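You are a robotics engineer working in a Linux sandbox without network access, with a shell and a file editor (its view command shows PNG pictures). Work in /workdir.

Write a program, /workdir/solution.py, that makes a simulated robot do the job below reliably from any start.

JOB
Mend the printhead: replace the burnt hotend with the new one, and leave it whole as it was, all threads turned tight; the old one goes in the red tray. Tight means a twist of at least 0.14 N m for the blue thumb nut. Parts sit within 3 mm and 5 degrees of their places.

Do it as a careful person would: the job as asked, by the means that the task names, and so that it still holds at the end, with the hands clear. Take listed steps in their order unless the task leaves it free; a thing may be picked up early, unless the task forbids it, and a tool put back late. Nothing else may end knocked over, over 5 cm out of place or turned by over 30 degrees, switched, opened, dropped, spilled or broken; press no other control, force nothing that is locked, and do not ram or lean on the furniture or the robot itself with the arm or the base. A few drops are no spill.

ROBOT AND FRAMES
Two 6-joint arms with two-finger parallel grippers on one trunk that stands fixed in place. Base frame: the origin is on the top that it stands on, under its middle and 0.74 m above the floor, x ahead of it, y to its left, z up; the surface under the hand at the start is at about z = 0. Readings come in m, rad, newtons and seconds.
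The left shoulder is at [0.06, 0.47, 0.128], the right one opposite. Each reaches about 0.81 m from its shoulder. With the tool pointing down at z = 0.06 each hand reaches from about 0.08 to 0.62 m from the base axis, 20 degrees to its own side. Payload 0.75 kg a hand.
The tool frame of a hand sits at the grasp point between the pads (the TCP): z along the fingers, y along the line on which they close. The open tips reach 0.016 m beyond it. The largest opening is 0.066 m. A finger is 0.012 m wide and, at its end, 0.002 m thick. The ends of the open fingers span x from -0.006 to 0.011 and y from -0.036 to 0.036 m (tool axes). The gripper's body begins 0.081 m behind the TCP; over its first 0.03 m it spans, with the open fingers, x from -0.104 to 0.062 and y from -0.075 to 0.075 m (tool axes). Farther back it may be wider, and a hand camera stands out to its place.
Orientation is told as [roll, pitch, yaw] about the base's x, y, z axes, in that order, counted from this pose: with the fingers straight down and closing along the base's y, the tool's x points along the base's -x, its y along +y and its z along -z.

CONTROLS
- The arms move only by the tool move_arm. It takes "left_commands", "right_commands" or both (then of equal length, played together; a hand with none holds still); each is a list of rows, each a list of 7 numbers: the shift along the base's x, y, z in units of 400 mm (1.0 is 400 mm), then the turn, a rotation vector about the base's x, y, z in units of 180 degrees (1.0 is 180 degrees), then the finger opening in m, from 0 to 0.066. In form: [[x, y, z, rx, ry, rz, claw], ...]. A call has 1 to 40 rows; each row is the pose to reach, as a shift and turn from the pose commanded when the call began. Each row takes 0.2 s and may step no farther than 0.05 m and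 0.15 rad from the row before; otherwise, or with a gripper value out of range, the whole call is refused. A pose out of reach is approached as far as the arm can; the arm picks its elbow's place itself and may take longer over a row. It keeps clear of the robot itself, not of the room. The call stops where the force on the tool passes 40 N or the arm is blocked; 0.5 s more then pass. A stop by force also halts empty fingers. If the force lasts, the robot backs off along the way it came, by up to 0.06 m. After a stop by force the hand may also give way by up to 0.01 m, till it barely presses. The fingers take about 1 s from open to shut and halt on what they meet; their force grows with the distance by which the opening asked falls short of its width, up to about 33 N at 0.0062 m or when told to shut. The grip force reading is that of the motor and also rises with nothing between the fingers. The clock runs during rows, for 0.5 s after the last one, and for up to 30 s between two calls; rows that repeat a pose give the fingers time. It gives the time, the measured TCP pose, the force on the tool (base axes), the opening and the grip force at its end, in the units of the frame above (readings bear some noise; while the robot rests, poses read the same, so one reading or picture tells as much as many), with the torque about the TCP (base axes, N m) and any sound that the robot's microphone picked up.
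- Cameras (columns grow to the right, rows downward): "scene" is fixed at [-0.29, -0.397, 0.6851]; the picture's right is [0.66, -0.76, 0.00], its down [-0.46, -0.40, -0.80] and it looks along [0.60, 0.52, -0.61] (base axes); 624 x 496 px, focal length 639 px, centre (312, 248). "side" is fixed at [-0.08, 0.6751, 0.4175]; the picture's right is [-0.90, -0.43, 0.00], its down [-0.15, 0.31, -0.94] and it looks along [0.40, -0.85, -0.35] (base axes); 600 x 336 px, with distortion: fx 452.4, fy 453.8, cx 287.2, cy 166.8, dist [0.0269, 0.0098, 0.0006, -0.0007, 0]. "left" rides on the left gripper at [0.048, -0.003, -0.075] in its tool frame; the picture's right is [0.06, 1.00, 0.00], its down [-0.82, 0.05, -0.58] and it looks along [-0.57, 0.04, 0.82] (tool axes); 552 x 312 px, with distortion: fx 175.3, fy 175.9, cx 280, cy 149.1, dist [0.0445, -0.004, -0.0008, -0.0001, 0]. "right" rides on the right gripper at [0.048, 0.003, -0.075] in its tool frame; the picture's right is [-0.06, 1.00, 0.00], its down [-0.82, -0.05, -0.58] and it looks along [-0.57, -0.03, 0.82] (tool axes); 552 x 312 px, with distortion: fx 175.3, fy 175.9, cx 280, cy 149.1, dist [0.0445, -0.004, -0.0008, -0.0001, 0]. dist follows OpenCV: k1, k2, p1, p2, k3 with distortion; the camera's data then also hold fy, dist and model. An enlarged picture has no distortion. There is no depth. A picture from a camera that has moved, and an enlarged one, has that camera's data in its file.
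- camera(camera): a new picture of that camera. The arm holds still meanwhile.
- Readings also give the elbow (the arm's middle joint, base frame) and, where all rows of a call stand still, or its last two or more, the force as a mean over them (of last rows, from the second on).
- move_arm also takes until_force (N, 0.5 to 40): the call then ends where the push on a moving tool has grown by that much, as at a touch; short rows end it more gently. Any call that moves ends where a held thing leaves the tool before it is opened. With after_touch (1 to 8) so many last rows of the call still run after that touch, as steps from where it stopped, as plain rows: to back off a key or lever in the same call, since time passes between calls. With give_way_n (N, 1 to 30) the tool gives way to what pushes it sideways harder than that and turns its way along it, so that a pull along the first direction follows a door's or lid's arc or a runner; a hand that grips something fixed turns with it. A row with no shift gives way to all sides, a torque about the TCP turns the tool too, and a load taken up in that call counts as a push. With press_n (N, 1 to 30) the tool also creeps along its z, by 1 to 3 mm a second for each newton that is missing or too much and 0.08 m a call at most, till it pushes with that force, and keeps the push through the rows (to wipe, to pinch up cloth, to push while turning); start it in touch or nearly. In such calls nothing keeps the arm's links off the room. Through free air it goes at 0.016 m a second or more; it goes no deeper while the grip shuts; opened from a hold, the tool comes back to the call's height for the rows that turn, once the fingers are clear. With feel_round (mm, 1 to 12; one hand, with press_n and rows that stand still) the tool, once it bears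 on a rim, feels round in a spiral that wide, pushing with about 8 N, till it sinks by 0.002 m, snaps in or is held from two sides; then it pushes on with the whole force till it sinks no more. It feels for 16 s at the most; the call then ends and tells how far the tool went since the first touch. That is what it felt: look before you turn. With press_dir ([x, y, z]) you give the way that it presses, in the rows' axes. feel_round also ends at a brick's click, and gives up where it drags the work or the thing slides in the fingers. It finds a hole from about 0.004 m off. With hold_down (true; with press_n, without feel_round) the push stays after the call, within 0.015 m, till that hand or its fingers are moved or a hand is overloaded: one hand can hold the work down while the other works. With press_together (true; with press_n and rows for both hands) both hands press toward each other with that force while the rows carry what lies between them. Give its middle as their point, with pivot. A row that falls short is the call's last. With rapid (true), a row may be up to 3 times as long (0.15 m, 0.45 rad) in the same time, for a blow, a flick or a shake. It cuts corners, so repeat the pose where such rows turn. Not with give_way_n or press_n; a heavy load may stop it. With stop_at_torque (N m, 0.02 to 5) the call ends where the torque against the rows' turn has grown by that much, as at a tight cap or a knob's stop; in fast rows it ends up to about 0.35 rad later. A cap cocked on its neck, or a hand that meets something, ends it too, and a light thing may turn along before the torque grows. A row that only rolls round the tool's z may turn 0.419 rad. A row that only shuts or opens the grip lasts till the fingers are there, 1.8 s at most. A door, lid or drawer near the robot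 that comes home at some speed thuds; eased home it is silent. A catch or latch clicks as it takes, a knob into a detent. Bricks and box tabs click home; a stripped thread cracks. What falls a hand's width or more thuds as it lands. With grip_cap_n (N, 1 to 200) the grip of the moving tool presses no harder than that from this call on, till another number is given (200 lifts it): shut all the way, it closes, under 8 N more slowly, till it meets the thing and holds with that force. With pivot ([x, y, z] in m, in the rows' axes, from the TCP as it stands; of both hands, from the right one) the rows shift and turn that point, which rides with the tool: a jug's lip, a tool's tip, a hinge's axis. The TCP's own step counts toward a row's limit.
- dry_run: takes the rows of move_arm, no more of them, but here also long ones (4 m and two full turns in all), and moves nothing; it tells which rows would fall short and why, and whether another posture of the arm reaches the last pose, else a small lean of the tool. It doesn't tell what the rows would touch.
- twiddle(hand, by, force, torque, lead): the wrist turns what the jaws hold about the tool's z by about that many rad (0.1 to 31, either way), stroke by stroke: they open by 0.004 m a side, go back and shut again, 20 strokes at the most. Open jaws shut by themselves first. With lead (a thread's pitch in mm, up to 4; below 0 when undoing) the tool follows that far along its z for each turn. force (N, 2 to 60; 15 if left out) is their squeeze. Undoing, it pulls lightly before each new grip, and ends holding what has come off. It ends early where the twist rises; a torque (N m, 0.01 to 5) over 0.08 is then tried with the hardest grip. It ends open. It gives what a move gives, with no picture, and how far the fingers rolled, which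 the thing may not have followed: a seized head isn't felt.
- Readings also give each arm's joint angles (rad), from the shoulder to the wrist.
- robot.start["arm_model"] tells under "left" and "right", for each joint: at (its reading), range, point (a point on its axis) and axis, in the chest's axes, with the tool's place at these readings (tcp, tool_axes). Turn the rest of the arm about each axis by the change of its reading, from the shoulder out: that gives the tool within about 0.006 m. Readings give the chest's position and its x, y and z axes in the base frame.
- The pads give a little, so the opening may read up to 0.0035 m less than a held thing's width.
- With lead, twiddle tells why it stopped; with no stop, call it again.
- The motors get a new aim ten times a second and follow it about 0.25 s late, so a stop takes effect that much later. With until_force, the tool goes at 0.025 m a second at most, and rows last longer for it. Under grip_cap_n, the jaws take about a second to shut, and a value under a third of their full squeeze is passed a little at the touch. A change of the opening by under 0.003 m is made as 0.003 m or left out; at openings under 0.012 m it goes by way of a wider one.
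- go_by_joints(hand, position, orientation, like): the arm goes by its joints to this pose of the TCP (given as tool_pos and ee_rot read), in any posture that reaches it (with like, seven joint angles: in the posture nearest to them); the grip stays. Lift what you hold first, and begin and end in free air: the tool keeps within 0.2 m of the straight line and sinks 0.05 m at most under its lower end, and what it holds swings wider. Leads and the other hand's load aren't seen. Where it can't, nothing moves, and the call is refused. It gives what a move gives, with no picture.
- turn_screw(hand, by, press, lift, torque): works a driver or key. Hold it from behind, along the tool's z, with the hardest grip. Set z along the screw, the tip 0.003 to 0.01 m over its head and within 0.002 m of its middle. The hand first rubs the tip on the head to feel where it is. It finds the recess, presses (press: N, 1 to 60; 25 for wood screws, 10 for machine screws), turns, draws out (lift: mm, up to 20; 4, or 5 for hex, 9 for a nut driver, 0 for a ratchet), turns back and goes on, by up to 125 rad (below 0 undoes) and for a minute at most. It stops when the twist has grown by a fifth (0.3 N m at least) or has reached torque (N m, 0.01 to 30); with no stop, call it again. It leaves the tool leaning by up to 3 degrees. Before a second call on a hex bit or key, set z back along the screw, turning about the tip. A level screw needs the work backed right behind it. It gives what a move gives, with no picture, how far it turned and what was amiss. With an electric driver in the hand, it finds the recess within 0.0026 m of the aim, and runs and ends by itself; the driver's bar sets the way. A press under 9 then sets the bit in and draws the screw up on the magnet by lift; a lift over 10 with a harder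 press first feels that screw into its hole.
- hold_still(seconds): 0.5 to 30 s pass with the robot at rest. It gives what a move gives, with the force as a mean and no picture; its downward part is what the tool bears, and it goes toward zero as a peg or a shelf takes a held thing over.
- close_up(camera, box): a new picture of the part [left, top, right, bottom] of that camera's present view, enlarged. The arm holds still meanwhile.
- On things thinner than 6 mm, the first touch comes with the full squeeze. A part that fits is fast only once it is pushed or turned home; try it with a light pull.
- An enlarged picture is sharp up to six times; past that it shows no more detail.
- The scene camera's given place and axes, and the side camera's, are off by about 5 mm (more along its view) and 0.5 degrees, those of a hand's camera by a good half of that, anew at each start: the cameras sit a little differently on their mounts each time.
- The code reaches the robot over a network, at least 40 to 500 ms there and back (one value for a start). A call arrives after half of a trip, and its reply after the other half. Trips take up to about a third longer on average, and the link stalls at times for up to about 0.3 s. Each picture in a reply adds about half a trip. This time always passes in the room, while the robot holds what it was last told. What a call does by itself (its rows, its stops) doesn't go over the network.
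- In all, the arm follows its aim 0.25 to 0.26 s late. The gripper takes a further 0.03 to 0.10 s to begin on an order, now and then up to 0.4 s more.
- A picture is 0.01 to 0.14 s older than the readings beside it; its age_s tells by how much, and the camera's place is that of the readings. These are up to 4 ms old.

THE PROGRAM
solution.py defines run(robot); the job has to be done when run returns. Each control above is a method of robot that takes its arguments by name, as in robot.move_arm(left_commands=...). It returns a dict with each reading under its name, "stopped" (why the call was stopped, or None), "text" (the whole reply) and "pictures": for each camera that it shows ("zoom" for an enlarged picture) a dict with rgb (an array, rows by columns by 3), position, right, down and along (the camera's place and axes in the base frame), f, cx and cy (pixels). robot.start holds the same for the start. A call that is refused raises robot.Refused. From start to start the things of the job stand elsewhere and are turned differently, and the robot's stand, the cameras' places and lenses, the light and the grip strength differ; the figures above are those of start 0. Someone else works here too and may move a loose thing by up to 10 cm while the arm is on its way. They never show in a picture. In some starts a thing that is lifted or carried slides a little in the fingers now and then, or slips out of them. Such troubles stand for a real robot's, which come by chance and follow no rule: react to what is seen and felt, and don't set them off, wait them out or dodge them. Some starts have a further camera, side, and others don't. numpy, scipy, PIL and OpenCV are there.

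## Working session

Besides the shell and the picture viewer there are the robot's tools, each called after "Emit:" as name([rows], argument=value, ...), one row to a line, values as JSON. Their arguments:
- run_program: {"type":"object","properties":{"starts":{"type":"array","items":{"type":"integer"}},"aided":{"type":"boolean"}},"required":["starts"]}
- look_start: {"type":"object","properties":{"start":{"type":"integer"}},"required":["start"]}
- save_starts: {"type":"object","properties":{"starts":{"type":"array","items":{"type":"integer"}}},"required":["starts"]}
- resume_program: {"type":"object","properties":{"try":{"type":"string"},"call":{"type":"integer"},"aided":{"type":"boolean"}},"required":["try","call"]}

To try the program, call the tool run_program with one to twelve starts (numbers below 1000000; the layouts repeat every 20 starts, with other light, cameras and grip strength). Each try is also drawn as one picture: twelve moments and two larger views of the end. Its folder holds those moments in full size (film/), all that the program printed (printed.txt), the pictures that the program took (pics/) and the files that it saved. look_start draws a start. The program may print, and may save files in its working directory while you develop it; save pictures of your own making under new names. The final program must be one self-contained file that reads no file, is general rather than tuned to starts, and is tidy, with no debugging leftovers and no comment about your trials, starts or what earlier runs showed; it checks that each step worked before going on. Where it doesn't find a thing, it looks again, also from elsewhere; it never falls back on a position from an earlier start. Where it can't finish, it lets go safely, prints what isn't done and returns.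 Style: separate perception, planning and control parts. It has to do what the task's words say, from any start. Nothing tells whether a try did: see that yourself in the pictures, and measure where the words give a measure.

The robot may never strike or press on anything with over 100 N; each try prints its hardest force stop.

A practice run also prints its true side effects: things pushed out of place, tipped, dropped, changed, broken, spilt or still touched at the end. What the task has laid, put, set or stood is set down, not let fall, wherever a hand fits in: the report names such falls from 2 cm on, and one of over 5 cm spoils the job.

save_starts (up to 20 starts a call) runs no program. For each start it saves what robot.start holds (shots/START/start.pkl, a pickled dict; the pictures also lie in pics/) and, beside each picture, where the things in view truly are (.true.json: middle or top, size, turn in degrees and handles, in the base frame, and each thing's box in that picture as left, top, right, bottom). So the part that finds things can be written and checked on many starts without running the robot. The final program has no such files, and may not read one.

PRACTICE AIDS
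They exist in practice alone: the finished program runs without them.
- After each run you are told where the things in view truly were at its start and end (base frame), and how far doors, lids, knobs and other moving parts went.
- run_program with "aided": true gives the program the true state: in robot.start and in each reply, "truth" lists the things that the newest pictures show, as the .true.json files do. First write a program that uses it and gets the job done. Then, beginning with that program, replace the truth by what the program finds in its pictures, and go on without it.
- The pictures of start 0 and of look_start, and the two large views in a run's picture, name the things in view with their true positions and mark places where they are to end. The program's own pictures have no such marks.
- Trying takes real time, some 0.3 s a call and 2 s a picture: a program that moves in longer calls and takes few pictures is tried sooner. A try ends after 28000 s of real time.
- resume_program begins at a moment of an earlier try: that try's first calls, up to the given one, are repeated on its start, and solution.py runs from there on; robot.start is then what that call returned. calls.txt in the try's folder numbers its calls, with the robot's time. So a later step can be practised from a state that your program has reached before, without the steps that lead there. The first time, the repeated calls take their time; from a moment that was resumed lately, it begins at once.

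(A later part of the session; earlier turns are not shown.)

```bash
cd /workdir; cat src/30_things.py; cat dev/stub.py; cat dev/h.py
```

```text
# ======================================================================================
# The things of the job, in mm. The stand's frame is on the board under its middle, with y
# along its length; the board uses the same frame. Loose parts have theirs in their middle,
# with z up as they are built in and y along the line on which the fingers take them.
# ======================================================================================

BOARD_THICKNESS = 12 * MM
BOARD_X, BOARD_Y = (-95, 125), (-300, 300)
STUD_SPAN = 38
TRAY_FLOOR = 4 * MM
TRAY_INSIDE = np.array([36, 51, 22]) * MM

BOARD = [block(BOARD_X, BOARD_Y, (-12, 0), "board", bevel=1.5),
         block((-34, -26), (160, 230), (0, 4), "grey", error=ROUGH),
         *(rod(15, (0, 25.7), "grey", (-30, y)) for y in (160, 230)),
         *(block((sx * x, sx * 51.5), (sy * y, sy * 71.5), (0, 4.5), "orange")
           for sx in BOTH for sy in BOTH for x, y in ((45.5, 49.5), (29.5, 65.5)))]
BOARD_EDGES = [*(block((x, x + 0.1), BOARD_Y, (-12, 20), "board") for x in BOARD_X),
               *(block(BOARD_X, (y, y + 0.1), (-12, 20), "board") for y in BOARD_Y)]
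LEAFLET_ROOM = [Solid([(x, y, z) for z in (-12, 270) for x in (139 + 0.35 * z, 400) for y in (low, low + 200)],
                      "robot", ROUGH) for low in range(-400, 400, 200)]
CLUTTER_ROOM = [block((-100, 200), (s * 340, s * 540), (-12, 38), "robot", error=ROUGH) for s in BOTH]
STAND = [block((-45, 45), (-65, 65), (0, 14), "black", bevel=1.0),
         block((-27, 27), (-55, 55), (50, 60), "black", bevel=0.5),
         rod(18.5, (60, 60.2), "steel"),
         *(block((-16, 16), (s * 36, s * 52), (14, 50), "steel") for s in BOTH),
         *(rod(6.5, (60, 80), "steel", (0, s * STUD_SPAN), 6, error=0.4) for s in BOTH),
         *(rod(2.5, (80, 97), "steel", (0, s * STUD_SPAN), 12) for s in BOTH),
         *(rod(2.7, (60, 61.7), "steel", (sx * 20, sy * 48), 16) for sx in BOTH for sy in BOTH)]


def hotend_shape(paint, block_paint, nozzle_paint):
    return [drum([(0.5, -30.5), (3.3, -27.5), (3.3, -24.5)], nozzle_paint, sides=12, error=ROUGH),
            rod(7.9, (-24.5, -13), block_paint),
            rod(2, (-13, -8), "steel", sides=12, error=ROUGH),
            rod(10.9, (-8, 17.5), paint),
            drum([(5.9, 17.5), (5.9, 28.4), (4.6, 29.5)], paint),
            rod(3, (29.5, 30.5), "black", sides=12, error=ROUGH)]


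# Where the parts belong, in the stand's frame.
HOTEND_SEAT = pose((0, 0, 62.5 * MM))
COVER_SEAT = pose((0, 0, 75.5 * MM), turn(Z * 90 * DEG))
NUT_SEATS = [pose((0, s * STUD_SPAN * MM, 96.5 * MM)) for s in BOTH]

# frame: where the fingers take a part, closing along its y. width: how wide the part is there.
# depth: how far along the fingers it sits. cost: how much worse this is than the best grip.
Grip = namedtuple("Grip", "frame width depth cost")
NUT_GRIP = Grip(pose(Z * 2 * MM), 20 * MM, 12 * MM, 0)
NUT_GRIPS = [NUT_GRIP, Grip(pose(Z * -1.5 * MM), 20 * MM, 13 * MM, 4)]
HOTEND_GRIPS = [Grip(pose(Z * 10 * MM), 22 * MM, 10 * MM, 0), Grip(pose(Z * -19.5 * MM), 16 * MM, 11 * MM, 1)]
COVER_GRIPS = [*(Grip(spun(pose(Z * 2 * MM), yaw), 54 * MM, 8 * MM, 0) for yaw in (0, np.pi)),
               *(Grip(spun(pose((0, s * 19 * MM, 4 * MM)), k * np.pi / 2), 32 * MM, 11 * MM, 8) for s in BOTH for k in BOTH)]

# paint: what a thing is spotted by. rests: the ways it can lie, the handiest first. round: whether
# any turn about z leaves it as it is. entries: the heights over its seat at which it meets the
# printhead. squeeze: the force to hold it with.
Kind = namedtuple("Kind", "solids paint rests round entries grips squeeze", defaults=[None] * 3)
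UPRIGHT, LYING, UPSIDE_DOWN = (turn(Y * angle * DEG) for angle in (0, 90, 180))
ON_ITS_FLANK = turn(X * 90 * DEG)

TRAY = Kind(basin(45, 60, 8.3, 4, 23, 2, "tray"), "tray", [UPRIGHT], False)
NUT = Kind([drum([(9.95, -2.6), (10.25, -1.6), (10.25, 5.7), (9.7, 6.5)], "blue", error=0.3),
            rod(6.5, (-6.5, -2.5), "blue"),
            *(rod(3, (s * 6.5, s * 6.55), "bore", sides=20, error=1) for s in BOTH)],
           "blue", [UPRIGHT, LYING, UPSIDE_DOWN], True, [7 * MM], NUT_GRIPS, 20)
COVER = Kind([block((-STUD_SPAN, STUD_SPAN), (-9, 9), (4.5, 14.3), "orange"),
              block((-16, 16), (-21, 21), (4.5, 14.3), "orange"),
              *(rod(10, (4.5, 14.3), "orange", (s * STUD_SPAN, 0)) for s in BOTH),
              *(block((-16, 16), (s * 19, s * 21), (-14.5, 14.3), "orange") for s in BOTH),
              *(block((-14, 14), (s * 21, s * 27), (-14, 13.9), "black") for s in BOTH)],
             "orange", [UPRIGHT, ON_ITS_FLANK, UPSIDE_DOWN], False, [17 * MM], COVER_GRIPS, 25)
NEW_HOTEND, BURNT_HOTEND = (Kind(hotend_shape(*paints), paints[0], [LYING], True, [23 * MM, 5.3 * MM], HOTEND_GRIPS, 30)
                            for paints in (("red", "steel", "orange"), ("burnt", "soot", "soot")))


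class Hold:
    """A part's pose in the tool's frame when the fingers come at some pitch to the z of a grip."""

    def __init__(self, grip, pitch):
        self.grip, self.pitch = grip, pitch
        fingers = grip.frame @ pose(rotation=FINGERS_DOWN @ turn(Y * pitch))
        self.pose = pose((PAD_MIDDLE, 0, grip.depth)) @ inverse(fingers)


class Part(Body):
    """A thing that can be moved. Each looks the same after half a turn about its z."""

    def __init__(self, name, kind, stand_frame, seat=None):
        super().__init__(name, kind.solids, stand_frame if seat is None else stand_frame @ seat)
        self.kind, self.seat = kind, seat

    def holds(self):
        """The holds in which nothing but the pads touches it."""
        holds = [Hold(grip, pitch) for grip in self.kind.grips for pitch in np.arange(-180, 180, 5) * DEG]
        return [hold for hold in holds
                if gap([self.at(hold.pose)], [Body("fingers", finger_shape(hold.grip.width + 2 * MM), pose())]) > 0]

    def resting(self, rotation, ground):
        """Its pose when it lies, turned so, on a point of some surface."""
        return pose(ground - Z * self.at(pose(rotation=rotation)).bottom, rotation)

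    def stands_round(self, frame):
        """Whether, at that pose, a turn about the upright leaves it as it is."""
        return self.kind.round and abs(frame[2, 2]) > 0.95

    def lies_round(self, frame):
        return self.kind.round and not self.stands_round(frame)

    def end_for_end(self, frame):
        """The pose in which it would look most as it does at frame, though the other way round."""
        bulk = max(self.solids, key=lambda solid: solid.radius).middle * self.lies_round(frame)
        return turned_about(frame, carry(frame, bulk), self.alike(frame)[0][:3, 1] * np.pi)

    def alike(self, frame):
        """The poses that are as good as frame; a round part has its y level in them."""
        if self.lies_round(frame):
            level = spun(frame, np.arctan2(frame[2, 1], frame[2, 0]))
            return [level, spun(level, np.pi)]
        return [spun(frame, angle * DEG) for angle in range(0, 360, 15)] if self.kind.round else [frame]

    def squared(self, grasp, most=np.pi):
        """Its pose in the tool's frame, turned from grasp as two flat pads turn it, unless by more than most."""
        if self.kind.round:
            grasp = spun(grasp, np.arctan2(-grasp[1, 0], grasp[1, 1]))
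        face = max((s * grasp[:3, k] for k in (0, 1) for s in BOTH), key=lambda normal: normal[1])
        return pose(PADS, swing(face, Y)) @ shifted(grasp, -PADS) if angle_between(face, Y) < most else grasp


# The robot's own shape and its table. Fingers and gripper are in the tool's frame.
FINGERTIP = 16 * MM
PAD_MIDDLE = 2.7 * MM
PADS = X * PAD_MIDDLE + Z * 10 * MM
FULL_OPENING = 0.066


@functools.lru_cache(maxsize=256)
def finger_shape(*openings):
    """The room that both fingers take at all the openings: the tapering ends exactly, the rest roughly."""
    tip, middle = ((-1.5, 8.55), (-0.1, 1.55), 16), ((-18.2, 17.35), (4.55, 22.6), -30)
    knuckle, root = ((-28, 27), (4.5, 26), -48), ((-28, 27), (4.5, 28), -82)
    return [Solid([(x, s * (opening / 2 / MM + y), z) for xs, ys, z in sections
                   for x in xs for y in ys for opening in openings], "robot", error)
            for s in BOTH for sections, error in (((tip, middle), 0.15), ((middle, knuckle, root), ROUGH))]


GRIPPER = [block((-36, 36), (-75, 75), (-108, -81), "robot", error=ROUGH),
           block((-32, 32), (-32, 32), (-225, -108), "robot", error=ROUGH),
           block((30, 63), (-10, 10), (-92, -64), "robot", error=ROUGH),
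           block((-118, -30), (-23, 23), (-146, -102), "robot", error=ROUGH)]
ARM_LINK = [rod(38, (0, 325), "robot", sides=12, error=ROUGH),
            drum([(45, -55), (70, -25), (70, 70), (38, 130)], "robot", sides=12, error=ROUGH)]
PEDESTAL = [rod(114, (0, 30), "robot", sides=12, error=ROUGH), rod(78, (30, 150), "robot", sides=12, error=ROUGH)]
TABLE = [block((-80, 650), (-650, 650), (-30, 0), "table", error=ROUGH)]
TRUNK = [rod(48, (0, 36), "robot", sides=16, error=ROUGH),
         rod(44, (36, 115), "robot", sides=16, error=ROUGH),
         *(Solid([(24 * np.cos(a) - 0.34 * (z - 115), 22 * np.sin(a), z)
                  for a in np.arange(12) * np.pi / 6 for z in (low, low + 150)], "robot", ROUGH)
           for low in range(115, 900, 150))]
import sys; sys.path.insert(0,'/workdir/dev')
from h import *
run=guarded(lambda robot: whole(robot,most=20))
import sys,pickle,time,os,zlib; sys.path.insert(0,'/workdir/dev'); sys.path.insert(0,'/workdir')
import job; from job import *
from PIL import Image
np.set_printoptions(precision=1,suppress=True,linewidth=170)
CUR=None
def current(): return CUR
class Tap:
    def __init__(s,robot,start=None,n=0):
        global CUR; CUR=s
        s.r=robot; s.start=start or robot.start; s.Refused=robot.Refused; s.log=[]; s.pics=[]; s.keep=2; s.n=n; s.truth={}; s.clock=0; s.note(robot.start)
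    def __reduce__(s): return (current,())
    def note(s,r):
        if r.get('truth'):
            s.lasttruth=r['truth']
            for t in r['truth']: s.truth[t['name']]=t
        s.clock=r.get('clock',s.clock)
    def __getattr__(s,n):
        f=getattr(s.r,n)
        def g(**k):
            s.n+=1; r=f(**k); s.note(r)
            s.pics=s.pics[-s.keep:]+[{k:{**v,'rgb':cv2.imencode('.png',v['rgb'])[1]} for k,v in r['pictures'].items()}] if r.get('pictures') else s.pics
            if r.get('sound'): log('SOUND',r['sound'])
            s.log.append((s.n,n,k,{a:b for a,b in r.items() if a!='pictures'})); return r
        return g
    def save(s): pickle.dump(s.log,open('log.pkl','wb')); pickle.dump(s.start,open('start.pkl','wb'))
    def checkpoint(s,name,state):
        pickle.dump((s.start,s.n,pickle.dumps(state)),open(f'cp_{name}.pkl','wb'))
def restore(robot,path):
    start,n,blob=pickle.load(open(path,'rb')); t=Tap(robot,start,n); return t,loads(blob)
class _Any:
    def __new__(c,*a): return object.__new__(c)
class _U(pickle.Unpickler):
    def find_class(s,m,n): return _Any if n in ('Kind','Grip','Hold') else super().find_class(m,n)
def loads(blob):
    import io; return _U(io.BytesIO(blob)).load()
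def renew(b):
    b.table.solids,b.table.pose=TABLE,pose(); b.board.solids,b.stand.solids=BOARD,STAND
    for p,k,s in zip(b.parts,(TRAY,COVER,NEW_HOTEND,BURNT_HOTEND,NUT,NUT),(None,COVER_SEAT,HOTEND_SEAT,HOTEND_SEAT,*NUT_SEATS)):
        p.kind,p.solids,p.seat=k,k.solids,s; p.__dict__.pop('holds',None)
def log(*a):
    with open('log.txt','a') as f: print(f'{CUR.n:4d} {CUR.clock:5.0f}',*a,file=f)
def drawn(fit,p,gamma=0.7):
    im=np.clip((p.rgb/255.)**gamma*255,0,255).astype(np.uint8)
    for o in fit.outlines:
        if o.picture is p:
            gaps,_=o.misfit(); uv,_=p.project(o.view.pose,o.points())
            for q,g in zip(uv,o.on_edge()): cv2.circle(im,(int(round(q[0])),int(round(q[1]))),1,(0,255,0) if g else (255,0,255),-1)
    return im
def sheet(fit,path):
    ims=[drawn(fit,p) for v in fit.views for p in v.pictures]
    ims=[cv2.resize(i,(i.shape[1]*312//i.shape[0],312),interpolation=cv2.INTER_AREA) for i in ims]
    Image.fromarray(np.hstack(ims)).save(path,quality=88)
def err(a,b):
    s=step_between(a,b); return f'{s[:3]/MM} {s[3:]/DEG}'
def rel(bench,T):
    R=inverse(bench.stand.pose)@T; return f'{R[:3,3]/MM} z{R[:3,2]*57.3}'
def true_rel(name,near=None):
    P=np.array(CUR.start_stand) if 'start_stand' in CUR.__dict__ else None
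    ts=[t for t in getattr(CUR,'__dict__').get('lasttruth',[]) if name.split()[-1] in t['name'] and name.split()[0] in t['name']]
    st=CUR.truth.get('printhead')
    if not ts or not st: return ''
    c=[(np.array(t['centre'])-[*st['centre'][:2],0.012])/MM for t in ts]
    k=int(np.argmin([np.linalg.norm(x-near) for x in c]))
    return f"T{c[k].round().astype(int)} y{ts[k]['yaw']:.0f} t{ts[k]['tilt']:.0f}"
_look=Eyes.look; _run=Fit.run; LAST=[None]
def frun(self,r):
    if len(self.bodies)>2: LAST[0]=self
    return _run(self,r)
Fit.run=frun
def look(self,hand,part=None,leeway=IN_HAND):
    before=hand.tool; t0=time.process_time(); LAST[0]=None; CUR.pics=[]
    blob=pickle.dumps((self.bench,self.hands,self.scene_camera,hand,part,leeway)) if 'runs' in os.getcwd() else None
    try: _look(self,hand,part,leeway)
    finally:
        if blob: os.makedirs('looks',exist_ok=True); pickle.dump((zlib.compress(blob),CUR.pics,CUR.lasttruth if 'lasttruth' in CUR.__dict__ else None),open(f'looks/{CUR.n:04d}.pkl','wb'))
        f=LAST[0]; b=self.bench; p=part
        if f:
            sheet(f,f'm{CUR.n:04d}.jpg')
            msg=f'look {hand.side[0]} bench {f.support([b.board,b.stand],f.views[0])} corr {np.linalg.norm((hand.tool-before)[:3,3])/MM:.1f}'
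            if p: msg+=f' | {p.name} {[f.support([p],v) for v in f.views]} at {rel(b,p.pose)} {true_rel(p.name,(p.position-b.stand.position)/MM)} tool {carry(inverse(hand.tool),p.position)/MM}'
            log(msg,f'w{hand.width/MM:.1f} cpu {time.process_time()-t0:.1f}')
Eyes.look=look
def traced(cls,name,show=lambda *a,**k:''):
    f=getattr(cls,name)
    def g(self,*a,**k):
        t0=time.process_time(); r=f(self,*a,**k); log(f'<{name}>',show(r,*a),f'cpu {time.process_time()-t0:.1f}'); return r
    setattr(cls,name,g)
def tool_text(T): return f'lean {angle_between(T[:3,2],-Z)/DEG:.0f} wrist az {np.degrees(np.arctan2(-T[1,2],-T[0,2])):.0f} cam {"up" if T[2,0]>0 else "down"}'
def recorded(name):
    f=getattr(Eyes,name)
    def g(self,*a):
        blob=pickle.dumps((self.bench,self.hands,self.scene_camera,self.refuted,name,a)); CUR.pics=[]; CUR.keep=99
        try: return f(self,*a)
        finally:
            CUR.keep=2; os.makedirs('finds',exist_ok=True); pickle.dump((zlib.compress(blob),CUR.pics,CUR.__dict__.get('lasttruth')),open(f'finds/{CUR.n:04d}_{name}.pkl','wb'))
    setattr(Eyes,name,g)
if 'runs' in os.getcwd():
    for _n in ('find','still_there','find_seated'): recorded(_n)
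    traced(Eyes,'find',lambda r,p,v:f'{p.name} {v.name} {r} {p.position/MM} {p.axis*57.3}')
    traced(Eyes,'find_seated',lambda r,p:f'{p.name} {r}')
    _st=Eyes.still_there
    def st(self,p):
        r=_st(self,p)
        if not r: log('<gone>',p.name)
        return r
    Eyes.still_there=st
    _pick=Worker.reach_for
    def rf(self,hand,part,tool,opening): log('<reach>',hand.side,part.name,tool_text(tool),f'open {opening/MM:.0f}'); return _pick(self,hand,part,tool,opening)
    Worker.reach_for=rf
    _wind=Worker.wind
    def wd(hand,step):
        n=CUR.n; r=_wind(hand,step); s=hand.side
        log('<wind>',step,f'fr {np.mean(hand.idle_torques):.2f}',' '.join(f"{x[3][s+'_torque'][2]*100:.0f}" for x in CUR.log if x[0]>n),f'-> {r:.2f}'); return r
    Worker.wind=staticmethod(wd)
    for _n in ('put_aside','scrap','build_in','screw_on'):
        def mk(_n,f=getattr(Worker,_n)):
            def g(self,part):
                CUR.checkpoint(f'{CUR.n}',self); log('==',_n,part.name); return f(self,part)
            return g
        setattr(Worker,_n,mk(_n))
    _ti=Trouble.__init__
    def ti(self,*a): log('TROUBLE',*a); _ti(self,*a)
    Trouble.__init__=ti
def whole(robot,cp=None,most=None):
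    """the job, from its start or from a checkpoint"""
    if most: job.MOST_STEPS=most
    if robot.start['clock']>0:
        import glob
        mine=lambda r:(round(r['clock'],1),tuple(np.round(r['left_tool_pos'],3)),tuple(np.round(r['right_tool_pos'],3)))
        for f in sorted(glob.glob('/workdir/runs/*/log.pkl'))[::-1]:
            d=os.path.dirname(f); ns={int(c.split('cp_')[-1][:-4]) for c in glob.glob(d+'/cp_[0-9]*.pkl')}
            hits=[x[0] for x in (pickle.load(open(f,'rb')) if ns else []) if x[0] in ns and 'clock' in x[3] and abs(x[3]['clock']-robot.start['clock'])<0.6 and np.allclose(x[3]['left_tool_pos'],robot.start['left_tool_pos'],atol=.002) and np.allclose(x[3]['right_tool_pos'],robot.start['right_tool_pos'],atol=.002)]
            if hits: cp=f'{d}/cp_{hits[0]}.pkl'; break
        assert cp,'no checkpoint'
    if cp is None: traced(Worker,'recover'); return job.run(Tap(robot))
    t,w=restore(robot,cp); traced(Worker,'recover'); job.Worker=lambda r:w; w.planner.failed=getattr(w.planner,'failed',[]); w.eyes.refuted=[]; renew(w.bench)
    job.run(t)
def guarded(main):
    def run(robot):
        import traceback
        try: main(robot)
        except Exception: log(traceback.format_exc()); print(traceback.format_exc()[-300:])
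        finally: CUR.save()
    return run
def inject(drops,seed=0):
    """drops: {(part name, n-th carry): tilt in degrees}; lets the part go somewhere on its way"""
    rng=np.random.default_rng(seed); _travel=Worker.travel; count={}
    def travel(self,hand,target):
        p=hand.held
        if p: count[p.name]=count.get(p.name,0)+1
        if not p or (p.name,count[p.name]) not in drops: return _travel(self,hand,target)
        self.park(hand.partner); path=self.planner.route(hand,target); hand.follow(path[:max(2,int(len(path)*rng.uniform(.1,.9)))])
        tilt=drops[p.name,count[p.name]]
        if tilt:
            hand.move(shifted(hand.tool,Z*max(.16-hand.bottom(hand.tool),0)))
            for s in BOTH:
                try: hand.move(turned_about(hand.tool,p.position,p.pose[:3,0]*s*tilt*DEG)); break
                except Trouble: pass
        log('DROP',p.name,rel(self.bench,p.pose))
        for hand.opening in (.066,0.): hand.play([hand.aim])
        raise Trouble('injected drop')
    Worker.travel=travel
```

```bash
cd /workdir; cat src/40_fitting.py
```

```text
# ======================================================================================
# Perception, part 1: pictures, and fitting shapes to the edges in them
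# ======================================================================================

def tones(rgb):
    """Two colour ratios and the brightness, as logarithms: their steps ignore the light."""
    level = np.log(np.asarray(rgb, np.float32) + 12)
    return np.stack([level[..., 0] - level[..., 1], level[..., 2] - level[..., 1],
                     0.5 * level.mean(axis=-1)], axis=-1)


PAINT_TONES = tones(list(PAINTS.values()))
EDGE_TONES = PAINT_TONES * [0.65, 0.65, 1]  # Shade and light from the other side dull a paint at its edge.
EDGE_YIELD = np.array([0.6 if name in ("burnt", "soot") else 1 for name in PAINTS])  # These mirror what is near.


class Picture:
    """A picture without lens distortion, and the place that was read for its camera."""

    def __init__(self, data):
        self.focal = np.array([data["f"], data.get("fy", data["f"])], float)
        self.centre = np.array([data["cx"], data["cy"]], float) - 0.5
        self.rgb = np.ascontiguousarray(data["rgb"])
        self.size = np.array(self.rgb.shape[1::-1])
        self.corners = np.array([(0, 0), self.size - 1], float)
        if "dist" in data:
            lens = np.r_[np.c_[np.diag(self.focal), self.centre], [[0, 0, 1]]], np.array(data["dist"], float)
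            maps = cv2.initUndistortRectifyMap(*lens, None, lens[0], self.rgb.shape[1::-1], cv2.CV_32FC1)
            self.rgb = cv2.remap(self.rgb, *maps, cv2.INTER_LINEAR, borderMode=cv2.BORDER_REPLICATE)
            self.corners = cv2.undistortPoints(self.corners[:, None], *lens, P=lens[0])[:, 0].clip(0, self.size - 1)
        axes = np.array([data["right"], data["down"], data["along"]]).T
        self.read_pose = pose(data["position"], Rotation.from_matrix(axes).as_matrix())
        self.smooth = cv2.GaussianBlur(self.rgb.astype(np.float32), (0, 0), 0.7)

    def project(self, camera, points):
        local = carry(inverse(camera), points)
        depth = np.maximum(local[..., 2:], 1e-4)
        return local[..., :2] / depth * self.focal + self.centre, depth[..., 0]

    def rays(self, camera, pixels):
        flat = (np.asarray(pixels, float) - self.centre) / self.focal
        local = np.concatenate([flat, np.ones_like(flat[..., :1])], axis=-1)
        return local / np.linalg.norm(local, axis=-1, keepdims=True) @ camera[:3, :3].T

    def shows(self, pixels, margin=0.0):
        return np.all((pixels >= self.corners[0] + margin) & (pixels <= self.corners[1] - margin), axis=-1)

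    def sample(self, pixels):
        pixels = pixels.astype(np.float32)
        return cv2.remap(self.smooth, pixels[..., 0], pixels[..., 1], cv2.INTER_LINEAR,
                         borderMode=cv2.BORDER_REPLICATE)


class View:
    """Pictures from one place of a camera; the blinds are bodies that only hide things from it."""

    def __init__(self, name, pictures, camera, blinds=()):
        self.name, self.pictures, self.pose, self.blinds = name, pictures, np.array(camera), list(blinds)

    @property
    def position(self):
        return self.pose[:3, 3].copy()


class Outline:
    """Points on the bodies' visible edges in one picture, and where the picture has them."""

    SPACING = 6.0
    CHOICES = 3

    def __init__(self, view, picture, bodies, others=()):
        self.view, self.picture, self.bodies = view, picture, bodies
        found = [self._along_edges(body, number, solid) for number, body in enumerate(bodies)
                 for solid in body.solids if solid.error < ROUGH]
        self.local, self.owner, self.paint, self.error, self.pixels, self.normals = map(np.concatenate, zip(*found))
        self._keep_visible([*bodies, *others, *view.blinds])

    def __len__(self):
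        return len(self.owner)

    def _along_edges(self, body, number, solid):
        camera = self.view.pose
        eye = carry(inverse(body.pose), self.view.position)
        ends = solid.corners[solid.edges]
        facing = np.einsum("efk,ek->ef", solid.edge_normals, eye - ends[:, 0]) > 0
        ends = ends[facing[:, 0] != facing[:, 1]]
        _, depth = self.picture.project(camera, carry(body.pose, ends))
        lengths = np.linalg.norm(ends[:, 1] - ends[:, 0], axis=1)
        counts = np.minimum(lengths * self.picture.focal[0] / np.maximum(depth.mean(axis=1), 0.05)
                            / self.SPACING, 300)
        total = np.r_[0, np.cumsum(counts)]
        marks = np.arange(0.5, total[-1])
        edge = np.searchsorted(total, marks) - 1
        span = ends[edge, 1] - ends[edge, 0]
        local = ends[edge, 0] + span * ((marks - total[edge]) / counts[edge])[:, None]
        pixels, depth = self.picture.project(camera, carry(body.pose, local))
        ahead, _ = self.picture.project(camera, carry(body.pose, local + 1e-3 * span))
        normals = (ahead - pixels)[:, ::-1] * [1, -1]
        normals /= np.linalg.norm(normals, axis=1, keepdims=True) + 1e-12
        keep = self.picture.shows(pixels, 4) & (depth > 0.02)
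        labels = (np.full(keep.sum(), value) for value in (number, solid.paint, solid.error))
        return local[keep], *labels, pixels[keep], normals[keep]

    def _keep_visible(self, scene):
        """Keeps the points that nothing hides and that part two paints of some contrast."""
        eye = self.view.position
        offsets = np.array([0, -0.5, 0.5, -2.0, 2.0])[:, None, None] * self.normals
        rays = self.picture.rays(self.view.pose, (self.pixels + offsets).reshape(-1, 2))
        ranges, paints, _ = (values.reshape(5, -1) for values in cast(scene, eye, rays))
        self.ranges = np.linalg.norm(self.points() - eye, axis=1)
        self.sides = paints[1:3].T
        contrast = np.linalg.norm(PAINT_TONES[paints[2]] - PAINT_TONES[paints[1]], axis=1)
        by_robot = (paints == PAINT["robot"]).any(axis=0) & (self.paint != PAINT["robot"])
        keep = ((ranges[0] > self.ranges - 0.3 * MM) & (contrast > 0.2) & ~by_robot
                & (paints[1] == paints[3]) & (paints[2] == paints[4])
                & (paints[1:3] == self.paint).any(axis=0) & (paints != PAINT["nothing"]).all(axis=0))
        for name in ("local", "owner", "paint", "error", "pixels", "normals", "sides", "ranges"):
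            setattr(self, name, getattr(self, name)[keep])

    def points(self):
        frames = np.array([body.pose for body in self.bodies])[self.owner]
        return np.einsum("nij,nj->ni", frames[:, :3, :3], self.local) + frames[:, :3, 3]

    def belongs_to(self, bodies):
        return np.array([body in bodies for body in self.bodies])[self.owner]

    def _rate(self, before, after):
        """Up to 1: how well the tones on both sides of each point fit its two paints.

        Where these differ in colour, that is enough, since a shadow may undo the step in brightness.
        """
        first, second = np.moveaxis(EDGE_TONES[self.sides], 1, 0)[:, :, None]
        step, wanted = after - before, second - first
        colourful = np.linalg.norm(wanted[..., :2], axis=-1) > 0.3
        agreement = np.maximum(self._agreement(step, wanted),
                               self._agreement(step[..., :2], wanted[..., :2]) * colourful)
        off_colour = sum(np.minimum(self._off_colour(seen, own), self._off_colour(seen, (first + second) / 2))
                         for seen, own in ((before, first), (after, second)))
        return np.tanh(1.5 * agreement - 3 * off_colour)

    @staticmethod
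    def _agreement(step, wanted):
        size = np.linalg.norm(wanted, axis=-1) + 1e-6
        along = (step * wanted).sum(axis=-1) / size
        across = np.sqrt(np.maximum((step ** 2).sum(axis=-1) - along ** 2, 0))
        return (along - 0.3 * across) / np.minimum(size, 0.5)

    @staticmethod
    def _off_colour(seen, wanted):
        """How far a colour is from all that shade and gloss can make of a paint."""
        seen, wanted = seen[..., :2], wanted[..., :2]
        share = np.clip((seen * wanted).sum(axis=-1) / ((wanted ** 2).sum(axis=-1) + 1e-6), 0.5, 1.6)
        return np.maximum(np.linalg.norm(seen - share[..., None] * wanted, axis=-1) - 0.2, 0)

    def rate_turns(self, turns):
        """How well the outline fits if the camera is in truth turned by each of the turns."""
        camera = self.view.pose
        local = np.einsum("ni,kij->nkj", self.picture.rays(camera, self.pixels), turns @ camera[:3, :3])
        pixels = local[..., :2] / local[..., 2:] * self.picture.focal + self.picture.centre
        before, after = (tones(self.picture.sample(pixels + k * self.normals[:, None])) for k in (-2.5, 2.5))
        return (np.maximum(self._rate(before, after), 0) * self.picture.shows(pixels, 3)).sum(axis=0)

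    def scan(self, reach):
        """Rates each offset across each edge by how well its colours fit the two paints."""
        self.offsets = np.arange(-reach, reach + 1)
        steps = np.arange(-reach - 2, reach + 3)[None, :, None]
        line = self.pixels[:, None] + steps * self.normals[:, None]
        tangent = self.normals[:, None, ::-1] * [1, -1]
        colours = sum(self.picture.sample(line + k * tangent) for k in (-1.2, 0, 1.2)) / 3
        seen = tones(colours)
        before, after = (seen[:, :-4] + seen[:, 1:-3]) / 2, (seen[:, 3:-1] + seen[:, 4:]) / 2
        self.rating = self._rate(before, after)
        self.rating[~self.picture.shows(line[:, 2:-2], 1)] = 0
        self.slope = np.linalg.norm(colours[:, 3:-1] - colours[:, 1:-3], axis=-1)

    def pick_candidates(self):
        """The few best edges on each scan line, to a fraction of a pixel."""
        left, here, right = self.slope[:, :-2], self.slope[:, 1:-1], self.slope[:, 2:]
        peak = (here > left) & (here >= right) & (self.rating[:, 1:-1] > 0.3)
        merit = np.where(peak, self.rating[:, 1:-1], 0)
        exact = self.offsets[1:-1] + 0.5 * (right - left) / np.maximum(2 * here - left - right, 1e-6)
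        best = np.argsort(-merit, axis=1)[:, :self.CHOICES]
        self.merit = np.take_along_axis(merit, best, axis=1)
        self.found = np.where(self.merit > 0, np.take_along_axis(exact, best, axis=1), 1e4)

    def noise(self):
        """The misfit in pixels that a good match has, from picture and shape together."""
        return np.hypot(0.5, self.error * self.picture.focal[0] / self.ranges)

    def misfit(self, tolerance=0.0):
        """Each point's distance from its likeliest edge, and the weight that this deserves."""
        pixels, _ = self.picture.project(self.view.pose, self.points())
        gaps = self.found - ((pixels - self.pixels) * self.normals).sum(axis=1)[:, None]
        width = np.maximum(tolerance, 1.5 * self.noise())[:, None]
        trust = self.merit / (1 + (gaps / width) ** 2) ** 2
        rows, choice = np.arange(len(gaps)), trust.argmax(axis=1)
        return gaps[rows, choice], trust[rows, choice]

    def on_edge(self):
        return np.abs(self.misfit()[0]) < 2 * self.noise() + 0.5 * MM * self.picture.focal[0] / self.ranges

    def effect(self, pivot):
        """How fast each point crosses its edge in the picture as it shifts, or turns about pivot."""
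        points = self.points()
        local = carry(inverse(self.view.pose), points)
        flat = self.normals * self.picture.focal / local[:, 2:]
        depthwise = -(flat * local[:, :2]).sum(axis=1) / local[:, 2]
        gradient = np.c_[flat, depthwise] @ self.view.pose[:3, :3].T
        return np.c_[gradient, np.cross(points - pivot, gradient)]


class Fit:
    """Moves views and bodies until the bodies' edges lie on those in the pictures.

    free tells what may move, and by how much; riders tells which bodies move along with it.
    """

    REDUNDANCY = 6.0

    def __init__(self, views, bodies, free, riders=()):
        self.views, self.bodies, self.free, self.riders = views, list(bodies), free, dict(riders)
        self.travel, self.outlines = {}, []

    def run(self, reaches):
        """reaches: how far from the expected edges to search in each round, in metres."""
        for reach in reaches:
            self._trace(reach)
            for share in (0.6, 0.4, 0.25, 0.15, 0.1):
                self._improve(share)
        return self

    def search(self, view, spread):
        """Turns a camera to where its first picture fits best, for a start far off."""
        riders = self.riders.get(view, [])
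        outline = Outline(view, view.pictures[0], [body for body in self.bodies if body not in riders], riders)
        if len(outline):
            grid = list(itertools.product(np.linspace(-spread, spread, 15), repeat=3))
            turns = Rotation.from_rotvec(grid).as_matrix()
            ratings = np.concatenate([outline.rate_turns(part) for part in np.array_split(turns, 8)])
            self._move(view, np.r_[0, 0, 0, grid[ratings.argmax()]])
        return self

    def _trace(self, reach):
        self.outlines = list(filter(len, (Outline(view, picture, self.bodies)
                                          for view in self.views for picture in view.pictures)))
        for outline in self.outlines:
            pixels = reach * outline.picture.focal[0] / np.median(outline.ranges)
            outline.scan(int(np.clip(pixels, 3, 80)))
            outline.pick_candidates()

    def _improve(self, share):
        """One robust Gauss-Newton step."""
        limits = np.concatenate(list(self.free.values()))
        normal = np.diag(1 / np.maximum(limits, 1e-8) ** 2)
        pull = -normal @ np.concatenate([self.travel.setdefault(thing, np.zeros(6)) for thing in self.free])
        for outline in self.outlines:
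            gaps, trust = outline.misfit(share * outline.offsets[-1])
            rows = np.zeros((len(gaps), len(limits)))
            for k, thing in enumerate(self.free):
                moved = outline.belongs_to([thing, *self.riders.get(thing, ())]) * 1.0 - (thing is outline.view)
                if moved.any():
                    rows[:, 6 * k:6 * k + 6] = outline.effect(thing.position) * moved[:, None]
            weight = trust / outline.noise() ** 2 / self.REDUNDANCY
            normal += rows.T @ (rows * weight[:, None])
            pull += rows.T @ (weight * gaps)
        for thing, step in zip(self.free, np.linalg.solve(normal, pull).reshape(-1, 6)):
            self.travel[thing] += step
            self._move(thing, step)

    def _move(self, thing, step):
        motion = nudged(pose(thing.position), step) @ pose(-thing.position)
        for moved in {thing, *self.riders.get(thing, ())}:
            moved.pose = motion @ moved.pose

    def support(self, bodies, view=None):
        """How many of these bodies' edge points lie on a real edge, and how many of them should."""
        good = total = 0
        for outline in self.outlines:
            if view in (None, outline.view):
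                mine = outline.belongs_to(bodies)
                good += np.sum(mine & outline.on_edge())
                total += EDGE_YIELD[outline.paint[mine]].sum()
        return int(good), int(total)

    def confirms(self, bodies, share=0.45):
        return Match(*self.support(bodies), None).holds(share)


class Match(namedtuple("Match", "good total pose")):
    """A fitted pose, with how many of its edge points lie on real edges."""

    @property
    def merit(self):
        return self.good - 0.45 * self.total

    def holds(self, share=0.45, fewest=0):
        return self.good >= max(12, fewest, share * self.total)


class Evidence:
    """For each pixel, how much better each paint explains it than a known scene does."""

    STRIDE = 2
    SPREAD = np.array([0.16, 0.16, 0.28])

    def __init__(self, view, scene):
        self.view, self.picture = view, view.pictures[0]
        colours = self.picture.smooth[::self.STRIDE, ::self.STRIDE]
        self.pixels = np.indices(colours.shape[:2])[::-1].transpose(1, 2, 0) * self.STRIDE
        rays = self.picture.rays(view.pose, self.pixels.reshape(-1, 2))
        self.ranges, paints, _ = (values.reshape(colours.shape[:2])
                                  for values in cast([*scene, *view.blinds], view.position, rays))
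        board = colours[paints == PAINT["board"]]
        if len(board) > 200:
            colours = colours * (PAINTS["board"] / np.median(board, axis=0))
        offsets = (tones(colours) - PAINT_TONES[:, None, None]) / (self.SPREAD * self._leeway())
        self.match = np.exp(-0.5 * (offsets ** 2).sum(axis=-1))
        known = np.take_along_axis(self.match, paints[None], axis=0)
        self.gain = (self.match - np.maximum(known, 0.25)) * ~np.isin(paints, (PAINT["robot"], PAINT["nothing"]))

    @staticmethod
    def _leeway():
        """Strong colours vary more with the light than greys do."""
        strength = np.linalg.norm(PAINT_TONES[:, :2], axis=1)
        return (1 + strength[:, None] * [1, 1, 0.3])[:, None, None]

    def patches(self, paint, most, radius):
        """The rays to the largest unexplained patches of a paint that a ball of that radius could hold."""
        mask = cv2.morphologyEx((self.gain[PAINT[paint]] > 0.1).astype(np.uint8), cv2.MORPH_CLOSE, np.ones((2, 2)))
        _, _, stats, middles = cv2.connectedComponentsWithStats(mask)
        areas, middles = stats[1:, cv2.CC_STAT_AREA], middles[1:]
        ranges = self.ranges[tuple(middles.astype(int).T[::-1])]
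        greatest = 3 * np.pi * (radius / ranges * self.picture.focal[0] / self.STRIDE) ** 2
        largest = [k for k in np.argsort(-areas) if 5 <= areas[k] <= greatest[k]][:most]
        return self.picture.rays(self.view.pose, middles[largest] * self.STRIDE)

    def rate(self, bodies, middle, radius, shifts, paint="nothing"):
        """For each shift, the area (m^2) that bodies would explain within radius of middle.

        What is left of the paint round about counts against them.
        """
        eye, across = self.view.position, np.linspace(-radius, radius, 25)
        axes = swing(Z, middle - eye)[:, :2]
        rays = middle - eye + np.array(list(itertools.product(across, across))) @ axes.T
        rays /= np.linalg.norm(rays, axis=1, keepdims=True)
        ranges, paints, owners = cast(bodies, eye, rays)
        hit = owners >= 0
        ranges[~hit], paints[~hit] = np.linalg.norm(middle - eye), PAINT[paint]
        pixels, _ = self.picture.project(self.view.pose, eye + rays * ranges[:, None] + shifts[:, None])
        column, row = np.moveaxis(np.clip(pixels, 0, self.picture.size - 1).astype(int) // self.STRIDE, -1, 0)
        gain = self.gain[paints, row, column] * self.picture.shows(pixels)
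        explained = gain * (hit & (ranges < self.ranges[row, column] + 5 * MM))
        left_over = np.maximum(gain, 0) * ~hit * (paint != "nothing")
        return (explained - 0.5 * left_over).sum(axis=1) * (across[1] - across[0]) ** 2
```

```bash
cd /workdir; cat src/50_bench.py
```

```text
# ======================================================================================
# Perception, part 2: what is believed about the bench, and looks that renew it
# ======================================================================================

class Trouble(Exception):
    """Something is not as it was expected."""


IN_BRACKETS = slack(0.5, 0.5, 0, 0)
RESTING = slack(3, 6, 0, 0)
LEANING = slack(3, 6, 1.5, 2.5)
PROPPED = slack(3, 6, 2, 12)
BUILT_IN = slack(0.7, 1, 2, 0.7)
IN_HAND = slack(1.5, 4)
SLIDING = slack(0.3, 3, 2.5)
FIXED_CAMERA = slack(0.4, 0.04)
SEATED = 1.5 * MM


def lattice(reach, step):
    """Level shifts on a square grid."""
    across = np.arange(-reach, reach + step / 2, step)
    return np.array([(x, y, 0) for x in across for y in across])


class Bench:
    """The bodies in the room, starting from the printhead whole on its board."""

    def __init__(self, frame):
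        self.table = Body("table", TABLE, pose())
        self.board = Body("board", BOARD, frame)
        self.stand = Body("printhead", STAND, frame)
        self.leaflet = Body("leaflet", LEAFLET_ROOM, frame)
        self.trunk = Body("trunk", TRUNK, pose())
        self.cover = Part("fan cover", COVER, frame, COVER_SEAT)
        self.burnt = Part("burnt hotend", BURNT_HOTEND, frame, HOTEND_SEAT)
        self.new = Part("new hotend", NEW_HOTEND, frame, HOTEND_SEAT)
        self.nuts = [Part("thumb nut", NUT, frame, seat) for seat in NUT_SEATS]
        self.tray = Part("tray", TRAY, frame)
        self.parts = [self.tray, self.cover, self.new, self.burnt, *self.nuts]
        self.built_in = [self.burnt, self.cover, *self.nuts]
        self.loose, self.tight = [], []

    @property
    def kit(self):
        return [self.board, self.stand, *self.built_in]

    @property
    def bodies(self):
        return [self.table, self.trunk, self.leaflet, *self.kit, *self.loose]

    def remove(self, part):
        for group in (self.built_in, self.loose, self.tight):
            if part in group:
                group.remove(part)

    def seat(self, part):
        return self.stand.pose @ part.seat

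    def rise(self, part):
        """How far a part is above its seat."""
        return (part.pose - self.seat(part))[2, 3]

    def off_centre(self, part):
        """How far a part is beside the axis of its seat."""
        return np.linalg.norm((part.pose - self.seat(part))[:2, 3])

    def seated(self, part):
        return part in self.built_in and self.rise(part) < SEATED

    def in_tray(self, part):
        inside = np.abs(carry(inverse(self.tray.pose), part.position)) < TRAY_INSIDE
        return part in self.loose and self.tray in self.loose and inside.all()

    def height_under(self, points):
        above = np.r_[points[:, :2].mean(axis=0), 100.0]
        rays = (points - above) / np.linalg.norm(points - above, axis=1, keepdims=True)
        return above[2] + rays[:, 2] * cast([self.table, *self.kit, *self.loose], above, rays)[0]

    def grounds(self, eye, ray, lift):
        """The points of surfaces over which a ray passes at the height lift."""
        heights = np.arange(0, 0.12, 2 * MM)
        points = eye + ray * ((heights + lift - eye[2]) / ray[2])[:, None]
        points[:, 2] = self.height_under(points)
        return points[np.abs(points[:, 2] - heights) < 1.01 * MM]


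class Eyes:
    """The cameras. Each look corrects the bench, and the belief in where the hand is."""

    def __init__(self, robot, hands):
        self.robot, self.hands = robot, hands
        self.lenses = {name: Picture(data) for name, data in robot.start["pictures"].items()}
        self.scene_camera = self.lenses["scene"].read_pose
        self.bench, self.refuted = None, []

    def shoot(self, view):
        view.pictures.append(Picture(self.robot.camera(camera=view.name)["pictures"][view.name]))
        return view

    def enlarge(self, view, point, radius):
        """Adds a close-up of the ball of that radius round the point."""
        lens = self.lenses[view.name]
        middle, depth = lens.project(view.pose, point)
        height = np.clip(lens.focal[1] * radius / depth, lens.size[1] / 12, lens.size[1] / 2 - 1)
        half = height * lens.size / lens.size[1]
        middle = np.clip(middle, half, lens.size - half)
        box = [int(value) for value in np.r_[middle - half, middle + half]]
        view.pictures.append(Picture(self.robot.close_up(camera=view.name, box=box)["pictures"]["zoom"]))
        return view

    def scene_view(self):
        blinds = [body for hand in self.hands for body in (*hand.shape(), *hand.load)]
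        return View("scene", [], self.scene_camera, blinds)

    def hand_view(self, hand):
        return View(hand.side, [], hand.tool @ hand.mount, [*hand.partner.shape(), hand.shape()[0]])

    def survey(self):
        """Finds the printhead on its board, and thereby where the scene camera truly is."""
        view = self.shoot(self.scene_view())
        for frame in self._guess_benches(view):
            bench = Bench(frame)
            seen = View("scene", view.pictures[:1], view.pose, [*view.blinds, bench.trunk])
            fit = Fit([seen], [bench.table, *bench.kit], {seen: slack(5, 0.6), bench.board: slack(20, 8, 0, 0)},
                      {bench.board: [*bench.kit, bench.leaflet]}).run([0.02, 0.012, 0.006, 0.003])
            if fit.confirms([bench.board], share=0.4):
                self.enlarge(seen, bench.cover.position - Z * 0.03, 0.08)
                fit.free[bench.stand], fit.riders[bench.stand] = IN_BRACKETS, bench.built_in
                if fit.run([0.004, 0.002]).confirms([bench.stand], share=0.45):
                    self.bench, self.scene_camera = bench, seen.pose
                    return bench
        raise Trouble("the printhead is not in sight")

    def resurvey(self):
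        """Follows the board and the printhead, in case they were pushed."""
        bench = self.bench
        view = self.enlarge(self.shoot(self.scene_view()), bench.stand.position + Z * 0.04, 0.09)
        Fit([view], bench.bodies, {bench.board: slack(3, 1, 0, 0), bench.stand: slack(3, 3, 0.3, 0.5)},
            {bench.stand: bench.built_in}).run([0.012, 0.006, 0.003, 0.002])

    @staticmethod
    def _guess_benches(view):
        """Likely frames of the stand under each orange patch, the best first."""
        evidence = Evidence(view, [Body("table", TABLE, pose()), Body("trunk", TRUNK, pose())])
        shifts, guesses = lattice(0.02, 0.004), []
        for ray in evidence.patches("orange", 5, 0.06):
            top = view.position + ray * (BOARD_THICKNESS + COVER_SEAT[2, 3] + 0.01 - view.position[2]) / ray[2]
            for yaw in np.arange(0, 360, 10) * DEG:
                bench = Bench(pose((*top[:2], BOARD_THICKNESS), turn(Z * yaw)))
                ratings = (evidence.rate(bench.kit, top - Z * 0.04, 0.08, shifts)
                           + 0.2 * evidence.rate([bench.table, *bench.kit], top - Z * 0.04, 0.25, shifts))
                guesses.append((ratings.max(), shifted(bench.board.pose, shifts[ratings.argmax()])))
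        return [frame for _, frame in sorted(guesses, key=lambda guess: -guess[0])[:8]]

    def _match(self, part, guesses, leeway, views, scene, reaches=(0.004, 0.0025, 0.0015)):
        """Fits the part alone, from each guess, to views whose places are known; tells the best."""
        others = [body for body in scene if body is not part]
        views = [View(view.name, view.pictures, view.pose, [*view.blinds, *others]) for view in views]
        matches = []
        for guess in guesses:
            body = part.at(guess)
            fit = Fit(views, [body], {body: leeway}).run(reaches)
            matches.append(Match(*fit.support([body]), body.pose))
        return max(matches, key=lambda match: match.merit)

    def still_there(self, part):
        """False if the scene camera should see a part where it is believed, and does not."""
        view = self.enlarge(self.scene_view(), part.position, part.radius)
        leeway = BUILT_IN if part in self.bench.built_in else RESTING
        match = self._match(part, [part.pose], leeway, [view], self.bench.bodies, (0.005, 0.002))
        if match.holds():
            part.pose = match.pose
        return match.holds() or match.total < 20

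    def find_seated(self, part):
        """Seeks a part at its seat and just above, and puts it among the built-in ones."""
        bench = self.bench
        if part.seat is None or any(other.seat is part.seat for other in bench.built_in):
            return False
        view = self.enlarge(self.scene_view(), bench.seat(part)[:3, 3], part.radius + 0.01)
        guesses = [shifted(bench.seat(part), Z * rise * MM) for rise in (0, 4, 8)]
        match = self._match(part, guesses, BUILT_IN, [view], bench.bodies)
        if match.holds(0.68):
            part.pose = match.pose
            bench.built_in.append(part)
        return part in bench.built_in

    def find(self, part, view):
        """Seeks a part all over a view's first picture and puts it among the loose ones."""
        bodies = self.bench.bodies
        evidence = Evidence(view, bodies)
        groups = [self._guess_poses(part, evidence, ray) for ray in evidence.patches(part.kind.paint, 10, part.radius)]
        for guesses in sorted(filter(None, groups), key=lambda group: -group[0][0])[:4]:
            frames = [frame for _, frame in guesses]
            close = self.enlarge(View(view.name, [], view.pose, view.blinds), frames[0][:3, 3], 1.5 * part.radius)
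            depth = np.linalg.norm(frames[0][:3, 3] - view.position)
            fewest = 1.5 * part.radius * close.pictures[0].focal[0] / depth / Outline.SPACING
            for leeway, share in ((RESTING, 0.5), (PROPPED, 0.6)):
                match = self._match(part, frames, leeway, [close], bodies, (0.008, 0.004, 0.002))
                frame = self._right_way_round(part, match.pose, [close], bodies)
                if match.holds(share, fewest) and not any(within(frame, other, slack(3, 8)) for other in self.refuted):
                    part.pose = max(frame, spun(frame, np.pi), key=lambda option: option[:3, 1] @ part.pose[:3, 1])
                    self.bench.loose.append(part)
                    return True
        return False

    def find_again(self, hand, part):
        """Seeks a loose part, from where the hand is, after it did not show where it was believed."""
        self.bench.remove(part)
        self.refuted += [part.pose, spun(part.pose, np.pi)]
        self.find(part, self.shoot(self.hand_view(hand)))

    def _guess_poses(self, part, evidence, ray):
        """The likeliest poses of a part that shows in this ray, with their ratings."""
        shifts, guesses = lattice(0.8 * part.radius, 0.08 * part.radius), []
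        for rest in part.kind.rests:
            lift = part.resting(rest, np.zeros(3))[2, 3]
            yaws = [0] if part.stands_round(rest) else np.arange(0, 360, 15) * DEG
            found = []
            for ground, yaw in itertools.product(self.bench.grounds(evidence.view.position, ray, lift), yaws):
                frame = pose(ground + Z * lift, turn(Z * yaw) @ rest)
                ratings = evidence.rate([part.at(frame)], frame[:3, 3], part.radius, shifts, part.kind.paint)
                found.append((ratings.max(), shifted(frame, shifts[ratings.argmax()])))
            guesses += sorted(found, key=lambda guess: -guess[0])[:3]
        return sorted((guess for guess in guesses if guess[0] > 0), key=lambda guess: -guess[0])

    def calibrate(self, hand):
        """Finds where the camera sits on the hand, from its picture of the fingertips."""
        view = self.enlarge(self.hand_view(hand), carry(hand.tool, Z * FINGERTIP / 2), 0.026)
        fingers = view.blinds.pop()
        ground = Body("ground", [block((-900, 900), (-900, 900), (100, 110), "board", error=ROUGH)], hand.tool)
        fit = Fit([view], [fingers, ground], {view: slack(3, 0.3)}).run([0.008, 0.004, 0.002, 0.001])
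        if not fit.confirms([fingers], share=0.6):
            raise Trouble("the hand's camera does not show its fingertips")
        hand.mount, hand.calibrated = inverse(hand.tool) @ view.pose, True

    def look(self, hand, part=None, leeway=IN_HAND):
        """Measures where the hand is, and a part that may be off by the leeway.

        Raises Trouble if the bench or the part does not show where it was believed.
        """
        bench, near, far = self.bench, self.shoot(self.hand_view(hand)), self.scene_view()
        fingers = near.blinds.pop()
        far.blinds = [*hand.partner.shape(), *hand.shape()[1:]]
        before = {body: body.pose for body in (*bench.bodies, fingers, *hand.load)}
        shift, tilt = hand.doubt()
        fit = Fit([near], before, {near: slack(shift, tilt)}, {near: [fingers, *hand.load], bench.stand: bench.built_in})
        if part in bench.loose:
            fit.free[part] = leeway
        if tilt > 1.2:
            fit.search(near, tilt * 2.3 * DEG).run([0.012])
        fit.run([0.006])
        if part:
            self.enlarge(near, part.position, part.radius + 0.012)
            fit.views.append(self.enlarge(far, part.position, 0.05))
            if part is hand.held:
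                if fit.support(bench.bodies)[0] < 100:
                    fit.run([0.016, 0.01, 0.006])
                seen_twice = len(Outline(far, far.pictures[0], [part], set(before) - {part})) > 15
                leeway = leeway if seen_twice else SLIDING
                part.pose = self._find_in_fingers(hand, fit.views, before, leeway)
            elif part in bench.loose:
                part.pose = self._right_way_round(part, part.pose, fit.views, before)
            fit.free.update({far: FIXED_CAMERA, bench.stand: IN_BRACKETS, part: leeway})
        fit.run([0.004, 0.0025, 0.0015])
        good, total = fit.support(bench.bodies, near)
        if good < 0.3 * total - 10:
            for body, frame in before.items():
                body.pose = frame
            hand.seen_at = None
            raise Trouble("the bench does not look as expected")
        seen = part is None or fit.confirms([part])
        hand.correct(near.pose @ inverse(hand.mount), part is hand.held and seen)
        if not seen:
            part.pose = before[part]
            raise Trouble(f"the {part.name} is not where it was expected")

    def _right_way_round(self, part, frame, views, scene):
        kept, turned = (self._match(part, [guess], RESTING, views, scene) for guess in (frame, part.end_for_end(frame)))
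        return turned.pose if turned.merit > kept.merit + 5 else frame

    def _find_in_fingers(self, hand, views, scene, leeway):
        """The pose of a held part, which may have slid down between the pads, swung round them or be askew."""
        part, closing, pads = hand.held, hand.tool[:3, 1], carry(hand.tool, PADS)
        slides = [unit(closing * closing[2] - Z) * depth * MM for depth in (0, 5, 10)]
        shifts = [*slides, *(s * part.axis * 5 * MM for s in BOTH)]
        best = self._match(part, [shifted(part.pose, shift) for shift in shifts], leeway, views, scene)
        if best.holds(0.78):
            return best.pose
        turns = [*(closing * angle for angle in np.arange(-90, 91, 15) * DEG),
                 *(np.cross(closing, part.axis) * s * angle * DEG for angle in (15, 30) for s in BOTH)]
        guesses = [shifted(turned_about(part.pose, pads, vector), slide) for vector in turns for slide in slides]
        other = self._match(part, guesses, slack(4, 10), views, scene, (0.007, 0.004, 0.0025, 0.0015))
        return other.pose if other.merit > best.merit + 8 * best.holds(0.55) else best.pose
```

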